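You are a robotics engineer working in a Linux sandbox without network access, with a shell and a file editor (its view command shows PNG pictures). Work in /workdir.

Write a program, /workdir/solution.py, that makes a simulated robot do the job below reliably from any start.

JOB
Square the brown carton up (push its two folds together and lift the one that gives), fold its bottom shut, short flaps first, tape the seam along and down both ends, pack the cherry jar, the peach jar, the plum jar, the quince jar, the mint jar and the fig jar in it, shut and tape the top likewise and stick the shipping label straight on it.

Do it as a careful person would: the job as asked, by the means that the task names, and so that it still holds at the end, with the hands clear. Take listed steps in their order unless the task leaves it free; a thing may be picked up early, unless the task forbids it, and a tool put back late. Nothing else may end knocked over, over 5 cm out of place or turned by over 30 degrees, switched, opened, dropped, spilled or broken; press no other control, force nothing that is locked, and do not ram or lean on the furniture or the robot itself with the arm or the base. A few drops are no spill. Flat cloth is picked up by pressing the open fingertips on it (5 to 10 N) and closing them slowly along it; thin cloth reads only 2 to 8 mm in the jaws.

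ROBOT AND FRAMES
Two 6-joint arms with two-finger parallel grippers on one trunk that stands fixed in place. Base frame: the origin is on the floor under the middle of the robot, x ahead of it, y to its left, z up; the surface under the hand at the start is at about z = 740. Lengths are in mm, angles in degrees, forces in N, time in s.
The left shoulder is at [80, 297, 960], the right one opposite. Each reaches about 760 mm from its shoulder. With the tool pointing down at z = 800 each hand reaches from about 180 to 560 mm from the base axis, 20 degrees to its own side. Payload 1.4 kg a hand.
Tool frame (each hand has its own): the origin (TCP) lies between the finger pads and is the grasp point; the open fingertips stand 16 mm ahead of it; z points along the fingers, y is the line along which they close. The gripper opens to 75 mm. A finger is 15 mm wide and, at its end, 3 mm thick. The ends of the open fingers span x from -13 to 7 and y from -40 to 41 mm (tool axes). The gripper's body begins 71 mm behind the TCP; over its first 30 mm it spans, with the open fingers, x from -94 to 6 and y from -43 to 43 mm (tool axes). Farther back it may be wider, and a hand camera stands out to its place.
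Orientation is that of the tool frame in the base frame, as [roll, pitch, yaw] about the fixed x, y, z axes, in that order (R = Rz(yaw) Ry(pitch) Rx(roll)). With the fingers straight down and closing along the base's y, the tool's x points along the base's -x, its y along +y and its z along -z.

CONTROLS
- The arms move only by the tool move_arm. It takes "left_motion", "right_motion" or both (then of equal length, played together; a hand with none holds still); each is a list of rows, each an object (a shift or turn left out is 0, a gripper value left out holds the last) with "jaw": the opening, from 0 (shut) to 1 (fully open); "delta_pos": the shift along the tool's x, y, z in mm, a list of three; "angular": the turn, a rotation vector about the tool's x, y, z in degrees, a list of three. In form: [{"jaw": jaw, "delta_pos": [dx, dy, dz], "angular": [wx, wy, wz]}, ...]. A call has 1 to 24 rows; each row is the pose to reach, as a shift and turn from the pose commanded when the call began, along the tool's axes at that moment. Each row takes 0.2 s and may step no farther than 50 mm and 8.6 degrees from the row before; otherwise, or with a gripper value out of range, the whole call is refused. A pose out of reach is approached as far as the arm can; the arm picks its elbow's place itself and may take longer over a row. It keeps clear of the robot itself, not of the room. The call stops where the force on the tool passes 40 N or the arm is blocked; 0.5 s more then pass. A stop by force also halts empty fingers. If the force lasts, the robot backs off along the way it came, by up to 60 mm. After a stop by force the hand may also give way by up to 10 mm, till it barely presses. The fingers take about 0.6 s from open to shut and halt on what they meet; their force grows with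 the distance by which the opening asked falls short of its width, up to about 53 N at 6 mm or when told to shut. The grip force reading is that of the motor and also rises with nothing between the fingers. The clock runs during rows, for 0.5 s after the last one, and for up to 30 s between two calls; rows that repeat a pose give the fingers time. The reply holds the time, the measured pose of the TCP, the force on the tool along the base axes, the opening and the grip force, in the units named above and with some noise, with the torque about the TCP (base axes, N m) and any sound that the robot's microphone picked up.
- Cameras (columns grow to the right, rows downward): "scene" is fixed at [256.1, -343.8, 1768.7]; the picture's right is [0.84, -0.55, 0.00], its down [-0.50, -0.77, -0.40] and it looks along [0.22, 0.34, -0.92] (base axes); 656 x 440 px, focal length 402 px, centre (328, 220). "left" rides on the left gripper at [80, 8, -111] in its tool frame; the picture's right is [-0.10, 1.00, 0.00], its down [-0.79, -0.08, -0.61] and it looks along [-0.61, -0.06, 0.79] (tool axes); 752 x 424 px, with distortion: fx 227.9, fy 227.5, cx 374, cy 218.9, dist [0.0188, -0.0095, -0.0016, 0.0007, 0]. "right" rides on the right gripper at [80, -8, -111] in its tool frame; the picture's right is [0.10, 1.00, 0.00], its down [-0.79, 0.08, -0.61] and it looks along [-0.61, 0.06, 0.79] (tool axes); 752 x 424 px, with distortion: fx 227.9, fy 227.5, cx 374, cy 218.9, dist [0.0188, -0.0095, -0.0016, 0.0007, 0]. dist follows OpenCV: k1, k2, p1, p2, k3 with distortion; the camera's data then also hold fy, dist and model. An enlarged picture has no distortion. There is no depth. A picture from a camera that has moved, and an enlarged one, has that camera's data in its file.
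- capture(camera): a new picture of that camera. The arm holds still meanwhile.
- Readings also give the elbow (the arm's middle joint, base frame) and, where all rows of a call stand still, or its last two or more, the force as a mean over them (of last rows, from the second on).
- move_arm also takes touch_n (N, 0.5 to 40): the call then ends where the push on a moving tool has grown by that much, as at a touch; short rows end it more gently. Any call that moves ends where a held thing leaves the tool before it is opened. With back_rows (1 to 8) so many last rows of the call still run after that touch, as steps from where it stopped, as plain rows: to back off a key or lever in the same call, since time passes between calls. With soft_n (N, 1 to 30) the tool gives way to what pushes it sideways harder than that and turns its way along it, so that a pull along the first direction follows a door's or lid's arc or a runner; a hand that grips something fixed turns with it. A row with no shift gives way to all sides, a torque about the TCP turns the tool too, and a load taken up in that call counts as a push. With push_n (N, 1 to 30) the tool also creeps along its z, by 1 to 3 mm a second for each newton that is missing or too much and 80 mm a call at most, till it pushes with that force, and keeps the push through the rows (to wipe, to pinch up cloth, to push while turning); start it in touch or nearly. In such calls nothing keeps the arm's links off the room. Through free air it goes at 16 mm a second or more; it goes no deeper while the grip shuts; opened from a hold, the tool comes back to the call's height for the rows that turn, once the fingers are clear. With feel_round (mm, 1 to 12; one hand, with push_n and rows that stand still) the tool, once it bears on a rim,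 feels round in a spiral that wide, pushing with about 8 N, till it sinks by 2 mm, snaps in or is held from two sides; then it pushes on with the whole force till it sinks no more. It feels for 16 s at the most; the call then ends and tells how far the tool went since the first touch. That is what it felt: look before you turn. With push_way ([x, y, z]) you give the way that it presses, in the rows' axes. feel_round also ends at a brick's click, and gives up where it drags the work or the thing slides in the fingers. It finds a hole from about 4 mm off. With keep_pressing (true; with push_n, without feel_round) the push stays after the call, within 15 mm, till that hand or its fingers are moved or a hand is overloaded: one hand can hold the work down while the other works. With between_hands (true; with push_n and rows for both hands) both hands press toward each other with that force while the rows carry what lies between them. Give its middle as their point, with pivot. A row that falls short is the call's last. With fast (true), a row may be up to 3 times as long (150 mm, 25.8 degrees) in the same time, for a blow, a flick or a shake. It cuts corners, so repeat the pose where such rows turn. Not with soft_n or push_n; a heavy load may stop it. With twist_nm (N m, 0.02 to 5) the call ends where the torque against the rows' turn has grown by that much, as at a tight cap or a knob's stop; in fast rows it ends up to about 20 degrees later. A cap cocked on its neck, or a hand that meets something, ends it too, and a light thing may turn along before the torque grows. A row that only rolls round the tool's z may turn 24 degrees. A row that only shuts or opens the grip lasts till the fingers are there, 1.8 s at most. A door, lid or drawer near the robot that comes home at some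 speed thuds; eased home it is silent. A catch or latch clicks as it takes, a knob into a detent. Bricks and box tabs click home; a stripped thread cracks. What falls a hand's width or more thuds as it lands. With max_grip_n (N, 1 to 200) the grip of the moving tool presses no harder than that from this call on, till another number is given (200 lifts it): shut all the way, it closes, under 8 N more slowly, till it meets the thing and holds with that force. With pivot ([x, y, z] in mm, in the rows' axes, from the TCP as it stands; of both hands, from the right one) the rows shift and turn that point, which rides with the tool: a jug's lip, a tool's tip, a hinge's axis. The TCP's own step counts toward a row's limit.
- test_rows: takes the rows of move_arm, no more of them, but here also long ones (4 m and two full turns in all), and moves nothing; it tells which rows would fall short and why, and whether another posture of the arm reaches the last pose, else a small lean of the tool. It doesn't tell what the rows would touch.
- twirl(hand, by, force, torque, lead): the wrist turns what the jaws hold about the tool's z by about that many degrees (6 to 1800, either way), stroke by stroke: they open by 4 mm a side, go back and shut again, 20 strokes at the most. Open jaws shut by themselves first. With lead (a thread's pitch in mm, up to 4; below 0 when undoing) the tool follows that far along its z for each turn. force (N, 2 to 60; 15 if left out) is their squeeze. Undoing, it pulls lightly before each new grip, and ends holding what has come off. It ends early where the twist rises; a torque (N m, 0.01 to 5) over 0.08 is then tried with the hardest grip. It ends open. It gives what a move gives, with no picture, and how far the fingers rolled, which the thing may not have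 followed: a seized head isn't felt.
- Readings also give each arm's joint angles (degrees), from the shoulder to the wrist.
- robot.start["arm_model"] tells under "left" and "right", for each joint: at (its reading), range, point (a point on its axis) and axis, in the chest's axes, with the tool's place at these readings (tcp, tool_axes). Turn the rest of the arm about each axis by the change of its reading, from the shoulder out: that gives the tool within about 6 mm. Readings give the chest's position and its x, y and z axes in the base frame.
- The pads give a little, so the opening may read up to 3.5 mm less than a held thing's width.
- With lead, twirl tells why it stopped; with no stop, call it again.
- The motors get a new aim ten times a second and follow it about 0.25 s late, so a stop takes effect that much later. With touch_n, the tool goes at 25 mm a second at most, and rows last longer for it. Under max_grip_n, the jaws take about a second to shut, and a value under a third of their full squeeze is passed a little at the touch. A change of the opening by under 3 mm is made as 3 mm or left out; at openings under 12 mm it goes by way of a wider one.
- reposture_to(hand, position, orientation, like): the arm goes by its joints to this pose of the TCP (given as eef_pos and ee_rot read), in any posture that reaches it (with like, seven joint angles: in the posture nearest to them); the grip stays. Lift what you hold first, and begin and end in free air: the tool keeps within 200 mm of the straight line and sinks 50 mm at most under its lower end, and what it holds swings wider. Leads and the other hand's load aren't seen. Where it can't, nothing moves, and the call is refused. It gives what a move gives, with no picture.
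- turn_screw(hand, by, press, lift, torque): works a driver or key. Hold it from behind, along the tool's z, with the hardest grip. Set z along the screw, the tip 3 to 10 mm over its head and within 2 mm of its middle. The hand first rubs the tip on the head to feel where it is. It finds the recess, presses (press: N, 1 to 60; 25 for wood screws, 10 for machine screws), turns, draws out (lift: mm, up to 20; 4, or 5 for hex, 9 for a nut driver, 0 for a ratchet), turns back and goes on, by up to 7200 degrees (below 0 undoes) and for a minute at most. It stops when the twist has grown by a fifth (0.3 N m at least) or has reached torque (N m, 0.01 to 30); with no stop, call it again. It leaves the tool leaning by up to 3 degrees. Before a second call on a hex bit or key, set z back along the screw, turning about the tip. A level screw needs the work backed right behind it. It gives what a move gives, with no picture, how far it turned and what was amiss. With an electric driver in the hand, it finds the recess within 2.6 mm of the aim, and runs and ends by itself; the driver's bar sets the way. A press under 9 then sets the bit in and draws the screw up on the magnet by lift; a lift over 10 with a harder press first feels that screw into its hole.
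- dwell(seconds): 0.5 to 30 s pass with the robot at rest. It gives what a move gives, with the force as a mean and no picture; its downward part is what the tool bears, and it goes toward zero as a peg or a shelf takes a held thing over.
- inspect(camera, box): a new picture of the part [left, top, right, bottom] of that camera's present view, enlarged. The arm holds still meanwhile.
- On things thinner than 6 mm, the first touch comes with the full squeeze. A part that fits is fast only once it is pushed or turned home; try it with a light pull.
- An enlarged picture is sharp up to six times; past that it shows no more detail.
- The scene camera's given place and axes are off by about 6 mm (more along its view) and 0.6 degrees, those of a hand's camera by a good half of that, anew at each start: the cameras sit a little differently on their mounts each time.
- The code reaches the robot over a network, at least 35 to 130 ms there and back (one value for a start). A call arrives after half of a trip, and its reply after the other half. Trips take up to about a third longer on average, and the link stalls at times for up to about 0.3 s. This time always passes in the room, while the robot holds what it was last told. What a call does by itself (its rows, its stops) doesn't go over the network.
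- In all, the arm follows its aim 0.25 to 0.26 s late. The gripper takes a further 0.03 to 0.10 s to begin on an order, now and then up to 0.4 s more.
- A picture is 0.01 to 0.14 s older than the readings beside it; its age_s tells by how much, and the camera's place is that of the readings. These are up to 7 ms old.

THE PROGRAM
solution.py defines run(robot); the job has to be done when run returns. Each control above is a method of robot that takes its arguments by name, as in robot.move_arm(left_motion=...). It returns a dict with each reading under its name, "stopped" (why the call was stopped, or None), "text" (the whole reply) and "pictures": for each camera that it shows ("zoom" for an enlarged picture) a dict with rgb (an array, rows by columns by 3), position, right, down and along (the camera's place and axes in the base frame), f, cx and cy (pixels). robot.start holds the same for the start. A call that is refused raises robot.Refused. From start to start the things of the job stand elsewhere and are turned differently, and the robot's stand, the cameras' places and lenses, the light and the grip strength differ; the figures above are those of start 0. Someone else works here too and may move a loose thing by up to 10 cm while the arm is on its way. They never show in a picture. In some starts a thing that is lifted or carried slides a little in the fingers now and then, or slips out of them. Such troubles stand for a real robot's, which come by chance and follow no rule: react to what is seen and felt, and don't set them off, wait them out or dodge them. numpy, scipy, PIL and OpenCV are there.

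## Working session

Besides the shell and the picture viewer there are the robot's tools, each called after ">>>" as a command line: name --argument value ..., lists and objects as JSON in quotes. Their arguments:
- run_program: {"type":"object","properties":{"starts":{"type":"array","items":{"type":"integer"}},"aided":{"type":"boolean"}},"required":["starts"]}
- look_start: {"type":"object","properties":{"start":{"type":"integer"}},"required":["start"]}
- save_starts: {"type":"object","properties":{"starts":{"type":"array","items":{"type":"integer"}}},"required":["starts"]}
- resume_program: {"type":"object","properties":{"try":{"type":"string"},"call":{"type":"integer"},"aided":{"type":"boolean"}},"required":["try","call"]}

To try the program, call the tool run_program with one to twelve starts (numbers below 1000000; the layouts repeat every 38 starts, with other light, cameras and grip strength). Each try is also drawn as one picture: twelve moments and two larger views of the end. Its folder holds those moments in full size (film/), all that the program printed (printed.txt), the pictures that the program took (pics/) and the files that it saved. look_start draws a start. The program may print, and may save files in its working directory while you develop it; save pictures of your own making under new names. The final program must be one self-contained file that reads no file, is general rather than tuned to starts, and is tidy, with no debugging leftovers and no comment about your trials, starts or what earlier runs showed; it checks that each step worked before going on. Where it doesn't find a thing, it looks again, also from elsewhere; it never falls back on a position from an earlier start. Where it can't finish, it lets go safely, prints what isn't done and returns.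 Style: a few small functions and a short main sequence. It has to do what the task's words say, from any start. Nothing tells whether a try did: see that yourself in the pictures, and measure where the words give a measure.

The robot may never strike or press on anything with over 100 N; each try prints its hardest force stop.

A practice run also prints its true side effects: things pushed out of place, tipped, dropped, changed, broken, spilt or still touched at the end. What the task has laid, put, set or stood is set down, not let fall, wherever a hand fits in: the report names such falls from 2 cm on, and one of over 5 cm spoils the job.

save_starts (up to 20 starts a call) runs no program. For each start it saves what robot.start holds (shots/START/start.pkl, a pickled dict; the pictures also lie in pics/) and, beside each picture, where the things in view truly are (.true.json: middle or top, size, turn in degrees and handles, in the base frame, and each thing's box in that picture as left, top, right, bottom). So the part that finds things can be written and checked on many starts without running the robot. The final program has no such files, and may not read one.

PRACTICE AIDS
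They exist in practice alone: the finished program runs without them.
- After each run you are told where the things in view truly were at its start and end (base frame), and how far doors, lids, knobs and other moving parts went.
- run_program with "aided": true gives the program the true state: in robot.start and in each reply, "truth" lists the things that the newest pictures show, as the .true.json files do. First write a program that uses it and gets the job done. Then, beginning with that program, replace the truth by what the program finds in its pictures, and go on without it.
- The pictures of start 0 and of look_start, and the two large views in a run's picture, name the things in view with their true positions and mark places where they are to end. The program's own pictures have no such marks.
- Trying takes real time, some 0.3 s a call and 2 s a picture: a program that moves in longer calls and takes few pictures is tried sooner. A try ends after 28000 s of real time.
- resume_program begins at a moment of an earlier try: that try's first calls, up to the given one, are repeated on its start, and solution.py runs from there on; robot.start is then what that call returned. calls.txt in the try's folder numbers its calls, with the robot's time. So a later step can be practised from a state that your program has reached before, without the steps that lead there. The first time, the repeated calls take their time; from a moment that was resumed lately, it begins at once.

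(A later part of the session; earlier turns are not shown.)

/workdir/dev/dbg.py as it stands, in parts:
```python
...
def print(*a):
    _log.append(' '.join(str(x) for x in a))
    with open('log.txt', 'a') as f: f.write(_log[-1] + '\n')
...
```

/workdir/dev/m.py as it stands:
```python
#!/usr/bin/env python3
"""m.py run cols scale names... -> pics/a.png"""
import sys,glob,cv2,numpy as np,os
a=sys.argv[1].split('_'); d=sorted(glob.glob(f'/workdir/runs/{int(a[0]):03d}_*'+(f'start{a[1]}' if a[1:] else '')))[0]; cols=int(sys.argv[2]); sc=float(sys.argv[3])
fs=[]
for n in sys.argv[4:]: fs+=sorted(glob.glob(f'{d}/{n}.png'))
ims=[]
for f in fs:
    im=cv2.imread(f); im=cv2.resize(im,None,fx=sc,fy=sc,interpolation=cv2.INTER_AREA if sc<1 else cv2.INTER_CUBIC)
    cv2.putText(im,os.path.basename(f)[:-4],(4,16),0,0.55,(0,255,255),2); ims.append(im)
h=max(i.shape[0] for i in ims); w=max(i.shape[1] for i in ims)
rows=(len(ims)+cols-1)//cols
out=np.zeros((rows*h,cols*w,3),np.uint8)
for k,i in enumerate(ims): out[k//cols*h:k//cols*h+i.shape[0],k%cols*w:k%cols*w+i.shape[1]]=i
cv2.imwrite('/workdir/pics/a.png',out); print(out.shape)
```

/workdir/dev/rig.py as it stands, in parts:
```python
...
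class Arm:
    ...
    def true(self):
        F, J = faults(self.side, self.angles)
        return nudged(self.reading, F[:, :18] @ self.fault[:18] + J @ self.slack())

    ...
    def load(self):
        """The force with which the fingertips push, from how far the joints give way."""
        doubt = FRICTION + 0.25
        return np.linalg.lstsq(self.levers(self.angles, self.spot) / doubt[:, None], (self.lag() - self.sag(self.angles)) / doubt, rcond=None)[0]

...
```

```bash
cd /workdir/dev; grep -v 'bbf' ../runs/040*/log.txt | cut -c1-150; echo; grep -v 'bbf' ../runs/037*/log.txt | cut -c1-150; ls ../runs/00[3-9]*/ ../runs/01[0-2]*/ | head -60 | tr '\n' ' '
```

```text
       box [429.  -31.9 861. ] x [ 94. -35.  -0.] z [  -0.    0. -100.]
   >> ['heard: rip, rip']
t0 roller [-103.7    1.6   64.8] P [-0.2 -5.  -2.2] lag [-0.3 -0.4  0.4  1.   0.1 -0.6] [344.0, 3.0, 1070.0] -18.0 91
t1 roller [-120.7   -2.6   56.8] P [ 1.2 -0.1 -0.2] lag [ 0.  -0.6  0.1 -4.2  0.9 -3.1] [285.0, 24.0, 1060.0] -19.0 90
t2 roller [-136.    -2.3   29.9] P [ 1.9  2.9 -0.9] lag [-0.2 -0.1  0.3 -5.6  0.1 -3. ] [238.0, 42.0, 1018.0] -20.0 90
   >> ['heard: rip']
t3 roller [-131.2    1.4   28.2] P [ 6.7  6.1 -3.4] lag [-0.6 -0.5 -0.1 -4.   0.8 -5.7] [242.0, 42.0, 1017.0] -18.0 90
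z18 roller [-131.4    4.1   18.4] P [ 5.4  4.1 -2.1] lag [-0.5 -0.3  0.2 -4.6  1.3 -5.5] [242.0, 44.0, 1007.0] -18.0 90
z6 roller [-131.7    3.2    7.8] P [ 6.5  5.8 -3.2] lag [-0.6 -0.   0.  -4.6  1.3 -5.4] [241.0, 43.0, 995.0] -17.0 90
   >> ['heard: rip']
z-6 roller [-131.     6.5   -1.5] P [ 0.5 -3.7  3.1] lag [-0.   0.5  0.3 -5.2  2.4 -5.4] [242.0, 45.0, 985.0] -17.0 90
z-18 roller [-129.4    6.1  -14.7] P [-1.4 -7.2  5.1] lag [ 0.1  0.2  0.1 -4.6  2.7 -5.5] [242.0, 45.0, 972.0] -17.0 90
e47 roller [-130.6    0.7  -18.5] P [ 0.8 -2.3  0.9] lag [-0.   0.  -0.2 -3.3  1.6 -3.8] [255.0, 37.0, 976.0] -18.0 90
e52 roller [-132.6    6.1  -14.7] P [ 0.2 -5.1  1.5] lag [-0.2 -0.6 -0.3 -1.8  1.9 -3.5] [264.0, 36.0, 985.0] -16.0 92
e57 roller [-137.2    9.7  -11.7] P [ -0.5 -10.7   4.9] lag [-0.1 -0.5 -0.1 -1.7  3.  -4. ] [273.0, 35.0, 992.0] -13.0 92
e62 roller [-135.    12.    -8.5] P [ -0.3 -11.6   4.7] lag [-0.5 -0.8 -0.6 -0.5  2.3 -3.5] [285.0, 31.0, 997.0] -11.0 93
e67 roller [-139.    14.2   -4.9] P [  1.8 -10.2   2.9] lag [-0.4 -0.5 -0.3 -0.4  2.8 -4.5] [295.0, 28.0, 1002.0] -7.0 94
d20 roller [-146.2    0.4   -7.7] P [-2.1 -9.3  6. ] lag [ 0.  -0.8 -0.3 -2.5  0.6 -1.9] [280.0, 27.0, 999.0] -18.0 91
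d60 roller [-186.2   -1.2   10.7] P [-1.7 -8.5  5.5] lag [ 0.1 -0.7 -0.4 -2.6  0.8 -1.9] [242.0, 39.0, 1016.0] -19.0 90
   >> ['heard: snap']
w roller [ -69.9 -125.4  125.7] P [ 0.2  4.2 -2.4] lag [ 0.1  0.4 -0.7 -3.2 -0.6 -1.1] [323.0, -121.0, 1133.0] -18.0 90
== mark taped call 194

t1 roller [127.5  -0.8  -2.3] P [-4.8  2.   2.1] lag [ 0.5 -0.6  0.2  0.2 -2.7  6.3] [612.0, -91.0, 987.0] 153.0 91
   >> ['heard: rip']
t3 roller [128.5   1.3  49.8] P [-5.  -0.1  2.6] lag [ 0.4 -1.   0.4  1.2 -2.7  6.7] [613.0, -89.0, 1038.0] 154.0 91
t4 roller [113.4  -2.3  71.1] P [ 0.7 -0.2  2.4] lag [ 0.  -0.6 -0.4 -2.4  0.2 -0.8] [598.0, -84.0, 1064.0] 155.0 90
t5 roller [72.7 -2.4 64.2] P [0.5 0.2 0.7] lag [-0.  -0.3 -0.2 -2.1  0.1 -0.8] [557.0, -67.0, 1060.0] 157.0 90
   >> ['heard: rip']
t6 roller [75.3 -1.1 64.8] P [ 1.7  0.6 -8.1] lag [ 0.1  0.3  0.1  2.1  0.5 -3.9] [550.0, -66.0, 1062.0] 69.0 91
   >> ['heard: rip']
t7 roller [43.2  2.9 64.3] P [-0.6 -2.2 -7.5] lag [ 0.1  0.3  0.3  4.9 -0.7  0. ] [511.0, -50.0, 1065.0] 2.0 92
t8 roller [42.1  3.9 64.4] P [-0.5 -3.7 -6.6] lag [ 0.   0.3  0.2  5.  -0.8  0. ] [511.0, -49.0, 1065.0] 2.0 92
   >> ['heard: rip, rip']
t9 roller [-34.1   0.4  64.6] P [-0.2 -0.8 -8.5] lag [ 0.1  0.3  0.6  4.7  0.  -0.5] [442.0, -25.0, 1064.0] 2.0 91
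== mark top call 166
   >> ['heard: rip']
e100 roller [-39.5  -0.8  65.3] P [ 0.6 -3.8 -1.8] lag [-0.1  0.2 -0.4  1.1 -1.3 -1.2] [472.0, -36.0, 1045.0] 158.0 91
e110 roller [-41.   -5.2  64.3] P [ 1.5 -3.7 -0. ] lag [-0.2  0.4 -0.4 -1.  -1.4 -1.2] [489.0, -43.0, 1029.0] 161.0 90
e120 roller [-37.6  -5.1  65.6] P [ 2.  -3.3 -0.4] lag [-0.1  0.4 -0.5 -1.4 -1.3 -1.6] [507.0, -50.0, 1011.0] 161.0 90
e128 roller [-34.9  -5.2  65.8] P [ 2.2 -2.7 -0.7] lag [-0.1  0.3 -0.3 -2.  -1.  -1.6] [518.0, -54.0, 996.0] 161.0 90
e136 roller [-31.7  -6.9  73.8] P [-1.1  0.9 -4.9] lag [-0.2  1.2 -0.2  0.9  0.4 -3.1] [526.0, -58.0, 995.0] 160.0 92
v roller [-23.5  -0.7 123. ] P [ 1.5 -2.6  2.6] lag [-0.1 -0.6 -0.6 -1.3 -0.  -0.3] [501.0, -48.0, 1094.0] 160.0 89
   >> ['heard: snap']
w roller [ -70.2 -128.   139. ] P [ 1.9  4.7 -2.7] lag [ 0.7 -0.4 -0.1 -2.4  1.1 -2.3] [328.0, -117.0, 1146.0] -23.0 89
../runs/003_start29/: b1_zoom.png b2_zoom.png b3_zoom.png b4_zoom.png board_zoom.png calls.txt film film.png gun_zoom.png gunr_zoom.png pics printed.txt solution.py  ../runs/004_start29/: calls.txt film film.png pics printed.txt s0.pkl s0.png s1.pkl s1.png solution.py v0.pkl v0.png v1.pkl v1.png v2.pkl v2.png v3.pkl v3.png v4.pkl v4.png v5.pkl v5.png z0.pkl z0.png z1.pkl z1.png z2.pkl z2.png z3.pkl z3.png z4.pkl z4.png z5.pkl z5.png  ../runs/005_start37/: a0.pkl a0.png a1.pkl a1.png a2.pkl a2.png b10.pkl b10.png 
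```

```bash
cd /workdir/dev; ./m.py 3 2 1.0 b1_zoom b2_zoom b3_zoom b4_zoom
```

```text
(880, 1312, 3)
```

View /workdir/pics/a.png

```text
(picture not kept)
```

```bash
cd /workdir; python3 -c "
import cv2
im=cv2.imread('start0/pics/000_scene.png'); cv2.imwrite('pics/a.png',cv2.resize(im[180:235,280:560],None,fx=5,fy=5,interpolation=cv2.INTER_CUBIC))"; grep -l -i goal shots/*/pics/*.true.json | head -3; python3 -c "
import json; d=json.load(open('shots/0/pics/000_scene.true.json')); print([k for k in d]); print([ (k,v) for k,v in d.items() if k!='things'])"
```

```text
['time_s', 'things']
[('time_s', 0.0)]
```

View /workdir/pics/a.png

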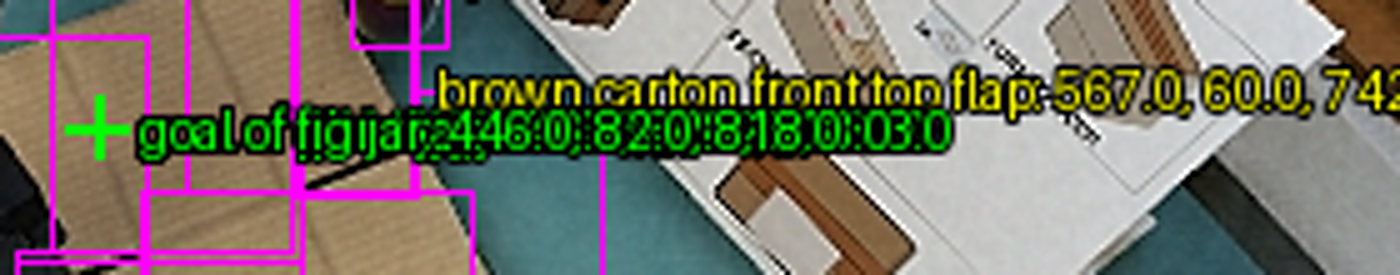

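```bash
cd /workdir; ls dev; wc -l dev/*.py
```

```text
b.py
base.py
cal1.py
cal2.py
cal29.pkl
cal3.py
cal37.pkl
cal4.py
cal5.py
calv.py
dbg.py
e1.py
e10.py
e11.py
e12.py
e13.py
e14.py
e2.py
e3.py
e4.py
e5.py
e6.py
e7.py
e7b.py
e8.py
e9.py
fast.py
kin.py
l.sh
lay.py
m.py
ortho.py
rig.py
rig0.py
s1.py
s2.py
s3.py
s3x.py
s4.py
s5.py
s6.py
s7.py
t1.py
t10.py
t11.py
t2.py
t3.py
t4.py
t5.py
t6.py
t7.py
t8.py
t9.py
   15 dev/b.py
  107 dev/base.py
   93 dev/cal1.py
   34 dev/cal2.py
   23 dev/cal3.py
   36 dev/cal4.py
   16 dev/cal5.py
    1 dev/calv.py
   78 dev/dbg.py
   21 dev/e1.py
    7 dev/e10.py
   17 dev/e11.py
    8 dev/e12.py
   19 dev/e13.py
    9 dev/e14.py
   19 dev/e2.py
    5 dev/e3.py
   27 dev/e4.py
    6 dev/e5.py
   12 dev/e6.py
   19 dev/e7.py
   18 dev/e7b.py
   10 dev/e8.py
   23 dev/e9.py
   18 dev/fast.py
   21 dev/kin.py
   23 dev/lay.py
   15 dev/m.py
   14 dev/ortho.py
  180 dev/rig.py
   76 dev/rig0.py
   44 dev/s1.py
   46 dev/s2.py
   25 dev/s3.py
   28 dev/s3x.py
   54 dev/s4.py
   34 dev/s5.py
   21 dev/s6.py
   81 dev/s7.py
   14 dev/t1.py
   14 dev/t10.py
   15 dev/t11.py
   19 dev/t2.py
    8 dev/t3.py
   21 dev/t4.py
    6 dev/t5.py
   35 dev/t6.py
   14 dev/t7.py
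   22 dev/t8.py
   25 dev/t9.py
 1496 total
```

```bash
cd /workdir/dev; cat base.py rig.py
```

```text
import numpy as np
import cv2
from scipy.spatial.transform import Rotation

TABLE = 740.0
SIDES = ('left', 'right')
X, Y, Z = np.eye(3)
DOWN = np.diag([-1.0, 1.0, -1.0])
LIMITS = np.array([[-148, 148], [-88, 118], [2, 175], [-88, 88], [2, 178], [-118, 118]], float)


def vec(*v):
    return np.array(v, float)


def unit(v):
    v = np.asarray(v, float)
    return v / np.linalg.norm(v)


def rot(axis, deg):
    return Rotation.from_rotvec(unit(axis) * np.radians(deg)).as_matrix()


def rotvec(R):
    return np.degrees(Rotation.from_matrix(R).as_rotvec())


def turn(w):
    return Rotation.from_rotvec(np.radians(w)).as_matrix()


def pose(p, R=np.eye(3)):
    T = np.eye(4)
    T[:3, :3], T[:3, 3] = R, p
    return T


def at(T, p):
    return np.asarray(p, float) @ T[:3, :3].T + T[:3, 3]


def moved(T, d):
    return pose(T[:3, 3] + d, T[:3, :3])


def about(point, axis, deg):
    R = rot(axis, deg)
    return pose(point - R @ point, R)


def between(A, B, s):
    return pose(A[:3, 3] + s * (B[:3, 3] - A[:3, 3]), A[:3, :3] @ turn(s * rotvec(A[:3, :3].T @ B[:3, :3])))


def frame(z, x):
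    """Tool axes with the fingers along z and the camera's side as near to x as can be."""
    z = unit(z)
    x = unit(x - np.dot(x, z) * z)
    return np.column_stack([x, np.cross(z, x), z])


inv = np.linalg.inv


def chain(side, q):
    """Joint places, joint axes and the tool's pose at the six joint angles q."""
    s = 1.0 if side == 'left' else -1.0
    places = [(60, 300 * s, 919), (80, 300 * s, 960), (80, 300 * s, 1224), (325, 300 * s, 1284), (325, 300 * s, 1210), (325, 300 * s, 1175)]
    axes = [-s * Z, Y, Y, Y, s * X, s * Z]
    T, P, A = np.eye(4), [], []
    for p, a, d in zip(places, axes, np.asarray(q) - (0, 0, 90, 90, 90, 0)):
        P.append(at(T, p))
        A.append(T[:3, :3] @ a)
        T = T @ about(vec(*p), a, d)
    return np.array(P), np.array(A), T @ pose((281, 300 * s, 1043.7), DOWN)


def joints(side, T):
    """The joint angles that put the tool at T, or None if it is too far."""
    s = 1.0 if side == 'left' else -1.0
    w = at(T, (-44, 0, -166.3)) - (60, 300 * s, 960)
    az = np.arctan2(w[1], w[0])
    Rz = rot(Z, -np.degrees(az))
    R, w = Rz @ T[:3, :3], Rz @ w
    u = unit(R[:, 2] * (1, 0, 1))
    r, _, h = w - 74 * u - (20, 0, 0)
    fore = np.hypot(245, 60)
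    c = (r * r + h * h - 264 ** 2 - fore ** 2) / (2 * 264 * fore)
    if abs(c) > 1:
        return None
    bend = np.arccos(c)
    q2 = np.degrees(np.arctan2(r, h) - np.arctan2(fore * np.sin(bend), 264 + fore * c))
    q3 = np.degrees(bend + np.arctan2(60, 245))
    pitch = np.degrees(np.arctan2(-u[0], -u[2]))
    lean = np.degrees(np.arcsin(np.clip(R[1, 2], -1, 1)))
    rest = (rot(Y, pitch) @ rot(X, lean)).T @ R @ DOWN.T
    q4 = (pitch - q2 - q3 + 180 + 180) % 360 - 180
    return vec(-s * np.degrees(az), q2, q3, q4, 90 + s * lean, s * np.degrees(np.arctan2(rest[1, 0], rest[0, 0])))


def margin(side, T):
    """Degrees between the joints at T and their nearest end; below 0 where T is out of reach."""
    q = joints(side, T)
    if q is None:
        return -90.0
    return float(min((q - LIMITS[:, 0]).min(), (LIMITS[:, 1] - q).min(), q[2] - 22))


FRICTION = vec(0.06, 0.25, 0.15, 0.9, 0.85, 1.0)
STIFFNESS = vec(5.3, 4.6, 4.6, 0.29, 0.27, 0.18)
BACKLASH = vec(0.16, 0.08, 0.05, 0.45, 0.43, 0.53)
# Spread of an arm's unknown faults: joint zeros, sag under gravity, mounting, link lengths, camera mount.
FAULT_SPREAD = vec(1, 1, 1.2, 1.8, 1.5, 2.2, .1, .15, .6, .5, 6, 4, 3, .3, .3, 2, 2, 2, 2.5, 2.5, 2.5, .35, .35, .35)
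FAULT_MEAN = vec(0, 0, 0, 0, 0, 0, .03, .1, .5, .2, *[0] * 14)


def faults(side, q):
    """How each fault shifts and turns the tool (6 x 24), and how each joint does (6 x 6)."""
    P, A, T = chain(side, q)
    p = T[:3, 3]

    def spin(axis, centre):
        return np.r_[np.radians(np.cross(axis, p - centre)), axis]

    def slide(axis):
        return np.r_[axis, 0, 0, 0]

    links = [(1.45, (P[1] + P[2]) / 2), (1.0, (P[2] + P[3]) / 2), (0.45, 0.3 * P[3] + 0.7 * P[4]), (0.4, P[5]), (0.7, at(T, (-35, 0, -90)))]
    J = [spin(a, c) for a, c in zip(A, P)]
    sag = [J[j] * sum(A[j] @ np.cross(c - P[j], -0.00981 * m * Z) for m, c in links[j - 1:]) for j in (1, 2, 3, 4)]
    lens = at(T, (80, 0, -111))
    return np.array(J + sag + [slide(a) for a in (X, Y, Z)] + [spin(a, P[0]) for a in (X, Y)]
                    + [slide(unit(P[j + 1] - P[j])) for j in (1, 2, 3)]
                    + [slide(a) for a in T[:3, :3].T] + [spin(a, lens) for a in T[:3, :3].T]).T, np.array(J).T


def nudged(T, twist):
    return pose(T[:3, 3] + twist[:3], turn(twist[3:]) @ T[:3, :3])


def gap(A, B):
    """The shift and turn that take pose A to pose B."""
    return np.r_[B[:3, 3] - A[:3, 3], rotvec(B[:3, :3] @ A[:3, :3].T)]


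class Stuck(Exception):
    """The job cannot go on."""


class Arm:
    """One arm: what it was last told, and how its true pose differs from its readings."""

    def __init__(self, side, reply):
        self.side = side
        self.fault = FAULT_MEAN.copy()
        self.drift = np.zeros(6)
        self.push = np.zeros(3)
        self.jaw = 75.0
        self.spot, self.burden = vec(0, 0, 12), (0.0, np.zeros(3))
        self.read(reply)
        self.told = self.reading
        self.q = joints(side, self.reading)
        self.goal = self.true()

    def read(self, reply):
        s = self.side
        self.reading = pose(reply[s + '_eef_pos'], Rotation.from_euler('xyz', reply[s + '_ee_rot'], degrees=True).as_matrix())
        self.angles = np.delete(reply[s + '_joint angles'], 2)
        self.force, self.width = vec(*reply[s + '_force']), reply[s + '_grip_width']

    def lag(self):
        q = joints(self.side, self.told)
        return np.zeros(6) if q is None else q - self.angles

    def slack(self):
        return -BACKLASH * np.clip(self.lag() / FRICTION, -1, 1)

    def true(self):
        F, J = faults(self.side, self.angles)
        return nudged(self.reading, F[:, :18] @ self.fault[:18] + J @ self.slack())

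    def levers(self, q, spot):
        """Degrees that each joint gives way for a newton at this spot of the tool."""
        P, A, T = chain(self.side, q)
        return np.cross(A, at(T, spot) - P) / 1000 / STIFFNESS[:, None]

    def sag(self, q):
        return self.burden[0] * self.levers(q, self.burden[1])[:, 2]

    def load(self):
        """The force with which the fingertips push, from how far the joints give way."""
        doubt = FRICTION + 0.25
        return np.linalg.lstsq(self.levers(self.angles, self.spot) / doubt[:, None], (self.lag() - self.sag(self.angles)) / doubt, rcond=None)[0]

    def order(self, T, push):
        """The pose to command so that the tool, coming along its path and pushing, truly gets to T."""
        q = self.q
        for _ in range(2):
            q = joints(self.side, nudged(T, -faults(self.side, q)[0][:, :18] @ self.fault[:18]))
            if q is None:
                raise Stuck(f'the {self.side} hand cannot reach {np.round(T[:3, 3])}')
        self.drift = np.clip(self.drift + (q - self.q) / 0.3, -1, 1)
        self.q = q
        q = q + self.drift * (FRICTION + BACKLASH) * 0.9 + self.levers(q, self.spot) @ push + self.sag(q)
        self.tight = min(getattr(self, 'tight', (99,)), (margin(self.side, chain(self.side, q)[2]), str(q)))
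        return chain(self.side, np.clip(q, LIMITS[:, 0] + 0.5, LIMITS[:, 1] - 0.5))[2]


class Rig:
    """Both arms, driven by true poses in the base frame."""

    def __init__(self, robot):
        self.robot, self.now = robot, robot.start
        self.arm = {s: Arm(s, robot.start) for s in SIDES}
        self.n = 0

    def call(self, name, **args):
        reply = getattr(self.robot, name)(**args)
        self.n += 1
        if 'left_eef_pos' in reply:
            self.now = reply
            for arm in self.arm.values():
                arm.read(reply)
        return reply

    def goal(self, s):
        return self.arm[s].goal

    def tcp(self, s):
        return self.arm[s].true()

    def move(self, paths, step=30.0, swing=5.0, jaw=None, push=None, hold=0, **options):
        """Plays the hands' paths together, leg by leg; tells why it was stopped, if it was."""
        paths = {s: [p] if isinstance(p, np.ndarray) else list(p) for s, p in paths.items()}
        legs = max(map(len, paths.values()))
        paths = {s: [self.goal(s)] + p + p[-1:] * (legs - len(p)) for s, p in paths.items()}
        for s, width in (jaw or {}).items():
            self.arm[s].jaw = float(np.clip(width, 0, 75))
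        pushes = {s: np.array([self.arm[s].push, (push or {}).get(s, self.arm[s].push)], float) for s in paths}
        rows = []
        for k in range(legs):
            gaps = np.array([gap(p[k], p[k + 1]) for p in paths.values()])
            n = max(1, int(np.ceil(max(np.linalg.norm(gaps[:, :3], axis=1).max() / step, np.linalg.norm(gaps[:, 3:], axis=1).max() / swing) - 1e-6)))
            for i in range(1, n + 1):
                goals = {s: between(p[k], p[k + 1], i / n) for s, p in paths.items()}
                share = (k + i / n) / legs
                orders = {s: self.arm[s].order(goals[s], (1 - share, share) @ pushes[s]) for s in paths}
                last = rows[-1][1] if rows else {s: self.arm[s].told for s in paths}
                gaps = np.array([gap(last[s], orders[s]) for s in paths])
                m = int(max(np.linalg.norm(gaps[:, :3], axis=1).max() / 49, np.linalg.norm(gaps[:, 3:], axis=1).max() / 8.4)) + 1
                rows += [(goals, {s: between(last[s], orders[s], (j + 1) / m) for s in paths}) for j in range(m)]
        rows += rows[-1:] * hold
        for s in paths:
            if self.arm[s].tight[0] < 1: print('   !! margin', s, self.arm[s].tight[1])
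            self.arm[s].tight = (99,)
        for i in range(0, len(rows), 24):
            part = rows[i:i + 24]
            motion = {}
            for s in paths:
                steps = [inv(self.arm[s].told) @ orders[s] for _, orders in part]
                motion[s + '_motion'] = [{'jaw': self.arm[s].jaw / 75, 'delta_pos': D[:3, 3].tolist(), 'angular': rotvec(D[:3, :3]).tolist()} for D in steps]
            reply = self.call('move_arm', **motion, **options)
            extra = [l for l in reply['text'].split('\n') if not l.startswith(('left_', 'right_', 'chest', 'time_s', 'left joints allow', 'right joints allow', 'stops so'))]
            if extra: print('   >>', extra)
            cut = reply['stopped'] or ('out of reach' if 'out of reach' in reply['text'] else None)
            for s in paths:
                arm = self.arm[s]
                if reply['stopped'] or s + ' hand out of reach' in reply['text']:
                    arm.told, arm.q = arm.reading, arm.angles
                    arm.drift, arm.push = np.zeros(6), np.zeros(3)
                    arm.goal = arm.true()
                else:
                    arm.goal, arm.told, arm.push = part[-1][0][s], part[-1][1][s], pushes[s][1]
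            if cut:
                return cut
        return None

    def go(self, s, *path, jaw=None, push=None, **options):
        return self.move({s: list(path) or [self.goal(s)]}, jaw=None if jaw is None else {s: jaw}, push=None if push is None else {s: push}, **options)

    def shift(self, s, d, **options):
        return self.go(s, moved(self.goal(s), d), **options)

    def grip(self, s, width, **options):
        return self.go(s, jaw=width, hold=3, **options)
```

```bash
cd /workdir/dev; cat s7.py e13.py; cat b.py l.sh
```

```text
def short_at(s, ang, off=0, r=52, v=0, side=0):
    """Fingertip on a short flap bent in by ang: the left hand's is the near one."""
    k = -SG[s]
    si, co = sc(ang)
    lean = np.interp(ang, (0, 90, 150), (38, 35, 20))
    p = (k * (110 - r * si + (3.5 + off) * co), v, 42 + r * co + (3.5 + off) * si)
    return held(p, rot(X, side) @ rot(Y, k * lean) @ frame(-Z, k * X), (np.interp(ang, (0, 60, 130), (-10, -2, 7)), 0, 16))
def long_at(k, ang, off=0, r=57, u=-10, fore=12):
    si, co = sc(ang)
    p = (u, k * (75 - r * si + (3.5 + off) * co), 46 + r * co + (3.5 + off) * si)
    return held(p, rot(X, -k * np.interp(ang, (0, 90), (28, 32))) @ rot(Y, -fore) @ DOWN, (0, 0, 16))
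def bar_at(z, v, k=-1, reach=55):
    si, co = sc(40)
    return held(vec(k * reach, v, z), frame(k * si * X - co * Z, Z), (-10, 0, 16))
def slot_at(row, u, z=15, v=38, theta=0):
    return pose((u, row * v, z), rot(Z, theta) @ frame(-Z, row * Y))
def flap_grip(k, up=0, lean=37):
    return pose((0, k * 76.5, 88 + up), rot(Y, -lean) @ DOWN)
def best(s, options):
    """The option (a list of poses) that keeps the arm farthest from its limits."""
    return max(options, key=lambda poses: min(margin(s, T) for T in poses))
def travel(g, s, T, **k):
    return g.go(s, *sweep(s, g.goal(s), T), **k)
def carry2(g, s, k, W, W2, up=4):
    top = best(s, [[B @ flap_grip(k, h, lean) for h in (70, 0) for B in (W, W2)] for lean in (10, 20, 30, 40)])
    print('carry margin', min(margin(s, T) for T in top))
    travel(g, s, top[0], jaw=40); g.go(s, top[2], step=15); g.grip(s, 0); show(g, 'pinch', [s])
    G = inv(W) @ top[2]
    g.go(s, *[moved(between(W, W2, t), (0, 0, up)) @ G for t in np.linspace(0, 1, 8)], W2 @ G, step=15); show(g, 'carried', [s]); print(g.arm[s].lag())
    g.grip(s, 30); g.go(s, top[1])
def fetch(g, p, others):
    """pick the jar at p with the left hand; returns the jar's pose in the tool"""
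    az = np.degrees(np.arctan2(p[1] - 300, p[0] - 60))
    for lean in (0, 15, 30, 45, 60):
        opts = [pose((p[0], p[1], 795 - lean / 8), rot(Z, az + yaw) @ rot(Y, -lean) @ DOWN) for yaw in ((-90, -60, -30, 0, 30, 60, 90) if lean == 0 else (0,))]
        opts = [T for T in opts if min(margin(L, T), margin(L, moved(T, (0, 0, 80)))) > 6]
        if opts: break
    def room(T):
        pts = at(T, [(x, y, 5) for x in (8, -10, -30) for y in (-42, 42)])
        return min([np.hypot(*(pts[:, :2] - o[:2]).T).min() for o in others] + [60]) + margin(L, T) / 20
    T = max(opts, key=room)
    travel(g, L, moved(T, (0, 0, 80)), jaw=70); g.go(L, T, step=15); g.grip(L, 0); a = g.arm[L].lag()
    g.go(L, moved(T, (0, 0, 80)), step=15); show(g, 'lifted', [L]); print(a, g.arm[L].lag()) if 0 else 0
    return lean, T
def slot_at(row, end, up=0, back=0):
    lean = 15 * end
    foot = vec(end * (45 - back) if end else 0, row * 39, -39.7 - 4 * (end == 0) + up)
    return pose(foot, rot(Y, -lean)) @ pose((25 * end, 0, 55), frame(-Z, row * Y))
def pack(g, W):
    jars = JARS.copy(); A = g.arm[L]
    for n, (row, end) in enumerate([(1, 1), (1, -1), (1, 0), (-1, 1), (-1, -1), (-1, 0)]):
        name = min(jars, key=lambda k: np.hypot(*(jars[k][:2] - (400, 100)))); p = jars.pop(name)
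        lean, T = fetch(g, p, list(jars.values()))
        if lean:
            p = vec(380, 330, 0); az = np.degrees(np.arctan2(p[1] - 300, p[0] - 60))
            T = pose((380, 330, T[2, 3]), rot(Z, az) @ rot(Y, -lean) @ DOWN)
            g.go(L, moved(T, (0, 0, 80))); g.go(L, moved(T, (0, 0, 10)), T, step=8); g.grip(L, 70); g.shift(L, (0, 0, 80))
            fetch(g, p, list(jars.values()))
        A.burden = (1.5, vec(0, 0, 25))
        S = lambda up, back=0: W @ slot_at(row, end, up, back)
        def U(z, lean): return W @ pose((35 * end, row * 39, z), rot(Y, -lean) @ frame(-Z, row * Y))
        hi, mid = U(192, 14), U(115, 4 + 6 * end)
        g.go(L, pose((350, 260, 990), g.goal(L)[:3, :3])); travel(g, L, hi); g.go(L, mid, S(25, 12), S(8), step=15); show(g, f'in {n}', [L])
        g.go(L, S(-1), step=4); show(g, 'down', [L]); A.burden = (0, vec(0, 0, 0))
        g.grip(L, 73 if end else 57); g.go(L, S(30), step=10); g.go(L, S(45, 15), mid, hi)
        travel(g, L, ready(L)); W = upper(truebox(g, f'j{n}'))
        print([(k[:3], at(inv(W), t['centre']).round().tolist(), t['tilt']) for k, t in truth(g).items() if 'jar' in k and k not in jars])
    return W
JARS = {'cherry jar': vec(634, 268, 770), 'peach jar': vec(479, 336, 770), 'plum jar': vec(425, 478, 770), 'quince jar': vec(345, 316, 770), 'mint jar': vec(628, 180, 770), 'fig jar': vec(629, 368, 770)}
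def ready(s): return held((300, 290 * SG[s], 1030), frame((.45, -.15 * SG[s], -.85), -X))
def fold(g, W, jobs, angs, F=None, log=True):
    """jobs: side -> (pose function of the angle, inward unit vector in W)"""
    F = F or {s: 3.0 for s in jobs}
    for a in angs:
        si, co = sc(a)
        n = {s: W[:3, :3] @ (inward * co - si * Z) for s, (_, inward) in jobs.items()}
        stop = g.move({s: W @ f(a) for s, (f, _) in jobs.items()}, step=7, push={s: n[s] * F[s] for s in jobs})
        lag = {s: (at(g.goal(s), g.arm[s].spot) - at(g.tcp(s), g.arm[s].spot)) for s in jobs}
        if log: print(a, {s[0]: (round(F[s], 1), round(lag[s] @ n[s]), round(lag[s] @ W[:3, :3] @ (jobs[s][1] * si + co * Z))) for s in jobs})
        if stop: return stop
        for s in jobs: F[s] = float(np.clip(F[s] + 0.4 * lag[s] @ n[s], 0, 18))
def run(robot):
    g, ex = restore(robot); W = ex['W']
    jobs = {s: (lambda a, s=s: short_at(s, a), SG[s] * X) for s in SIDES}
    def free(angs, **k): g.move({s: [W @ short_at(s, a, **k) for a in angs] for s in SIDES}, step=12, push={s: (0, 0, 0) for s in SIDES})
    g.move({s: sweep(s, g.goal(s), moved(W @ short_at(s, 0, off=25), (0, 0, 60))) for s in SIDES}, jaw={L: 0, R: 0})
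    free([0], off=15); free([0]); fold(g, W, jobs, range(10, 111, 10)); show(g, 105); snap(g, 'a2'); angles(g)
    g.call('dwell', seconds=10); free([90, 75, 60]); free([50], off=15); snap(g, 'a3'); angles(g)
    g.move({s: moved(g.goal(s), (0, 0, 70)) for s in SIDES}); travel(g, L, ready(L))
    W = upper(truebox(g)); mark(g, 'shorts', W=W)
    travel(g, R, W @ bar_at(110, 20)); g.go(R, W @ bar_at(72, 20), step=10); show(g, 'bar0', [R]); snap(g, 'b0'); angles(g)
    g.arm[R].spot = vec(-50, 0, -18)
    g.go(R, W @ bar_at(46, 20), step=5, push=(0, 0, -8)); show(g, 'bar', [R]); snap(g, 'b1'); angles(g); mark(g, 'bar', W=W)
    travel(g, L, moved(W @ long_at(-1, 0, 25), (0, 0, 70))); g.go(L, W @ long_at(-1, 0, 15), W @ long_at(-1, 0), step=15); snap(g, 'b2')
    job = {L: (lambda a: long_at(-1, a), Y)}; F = {L: 3}
    fold(g, W, job, (10, 20, 30, 40), F); show(g, 40); snap(g, 'b3'); angles(g)
    g.go(R, W @ bar_at(70, 22), W @ bar_at(130, 22, reach=30), push=(0, 0, 0), step=12); g.arm[R].spot = vec(0, 0, 12); travel(g, R, ready(R)); snap(g, 'b4'); angles(g)
    fold(g, W, job, (50, 60, 70, 80, 90), F); show(g, 90); snap(g, 'b5'); angles(g)
    g.call('dwell', seconds=10); g.go(L, *[W @ long_at(-1, a) for a in (75, 60, 45)], W @ long_at(-1, 40, 30), push=(0, 0, 0), step=12); travel(g, L, ready(L))
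    W = upper(truebox(g, 'b6')); mark(g, 'long1', W=W)
#!/usr/bin/env python3
"""b.py parts... [@run:mark]  -> ../solution.py"""
import sys, glob, base64, pickle
src=''; state=''
for a in sys.argv[1:]:
    if a.startswith('@'):
        r,m=a[1:].split(':')
        d=glob.glob(f'/workdir/runs/{int(r):03d}_*')[0]
        raw=open(f'{d}/mark_{m}.pkl','rb').read()
        state=base64.b64encode(raw).decode()
        import pickletools
        print('try',d.split('/')[-1],[l for l in open(d+'/log.txt') if l.startswith(f'== mark {m} ')])
    else: src+=open(f'/workdir/dev/{a}.py').read()
open('/workdir/solution.py','w').write(src+f'\nSTATE = {state!r}\n')
compile(src,'solution','exec')
#!/bin/bash
# l.sh cols scale globs : log + montage of the newest run
d=$(ls -d /workdir/runs/* | tail -1); n=$(basename $d | cut -d_ -f1); echo $d
if [ "$(cat /tmp/lastrun 2>/dev/null)" == "$d" ]; then echo "no new run"; python3 -c "
import cv2,numpy as np; cv2.imwrite('/workdir/pics/a.png',np.zeros((20,20,3),np.uint8))"; exit; fi
echo $d > /tmp/lastrun; cut -c1-230 $d/log.txt; grep -A12 Traceback $d/printed.txt
[ -n "$1" ] && /workdir/dev/m.py $((10#$n)) "$@"
```

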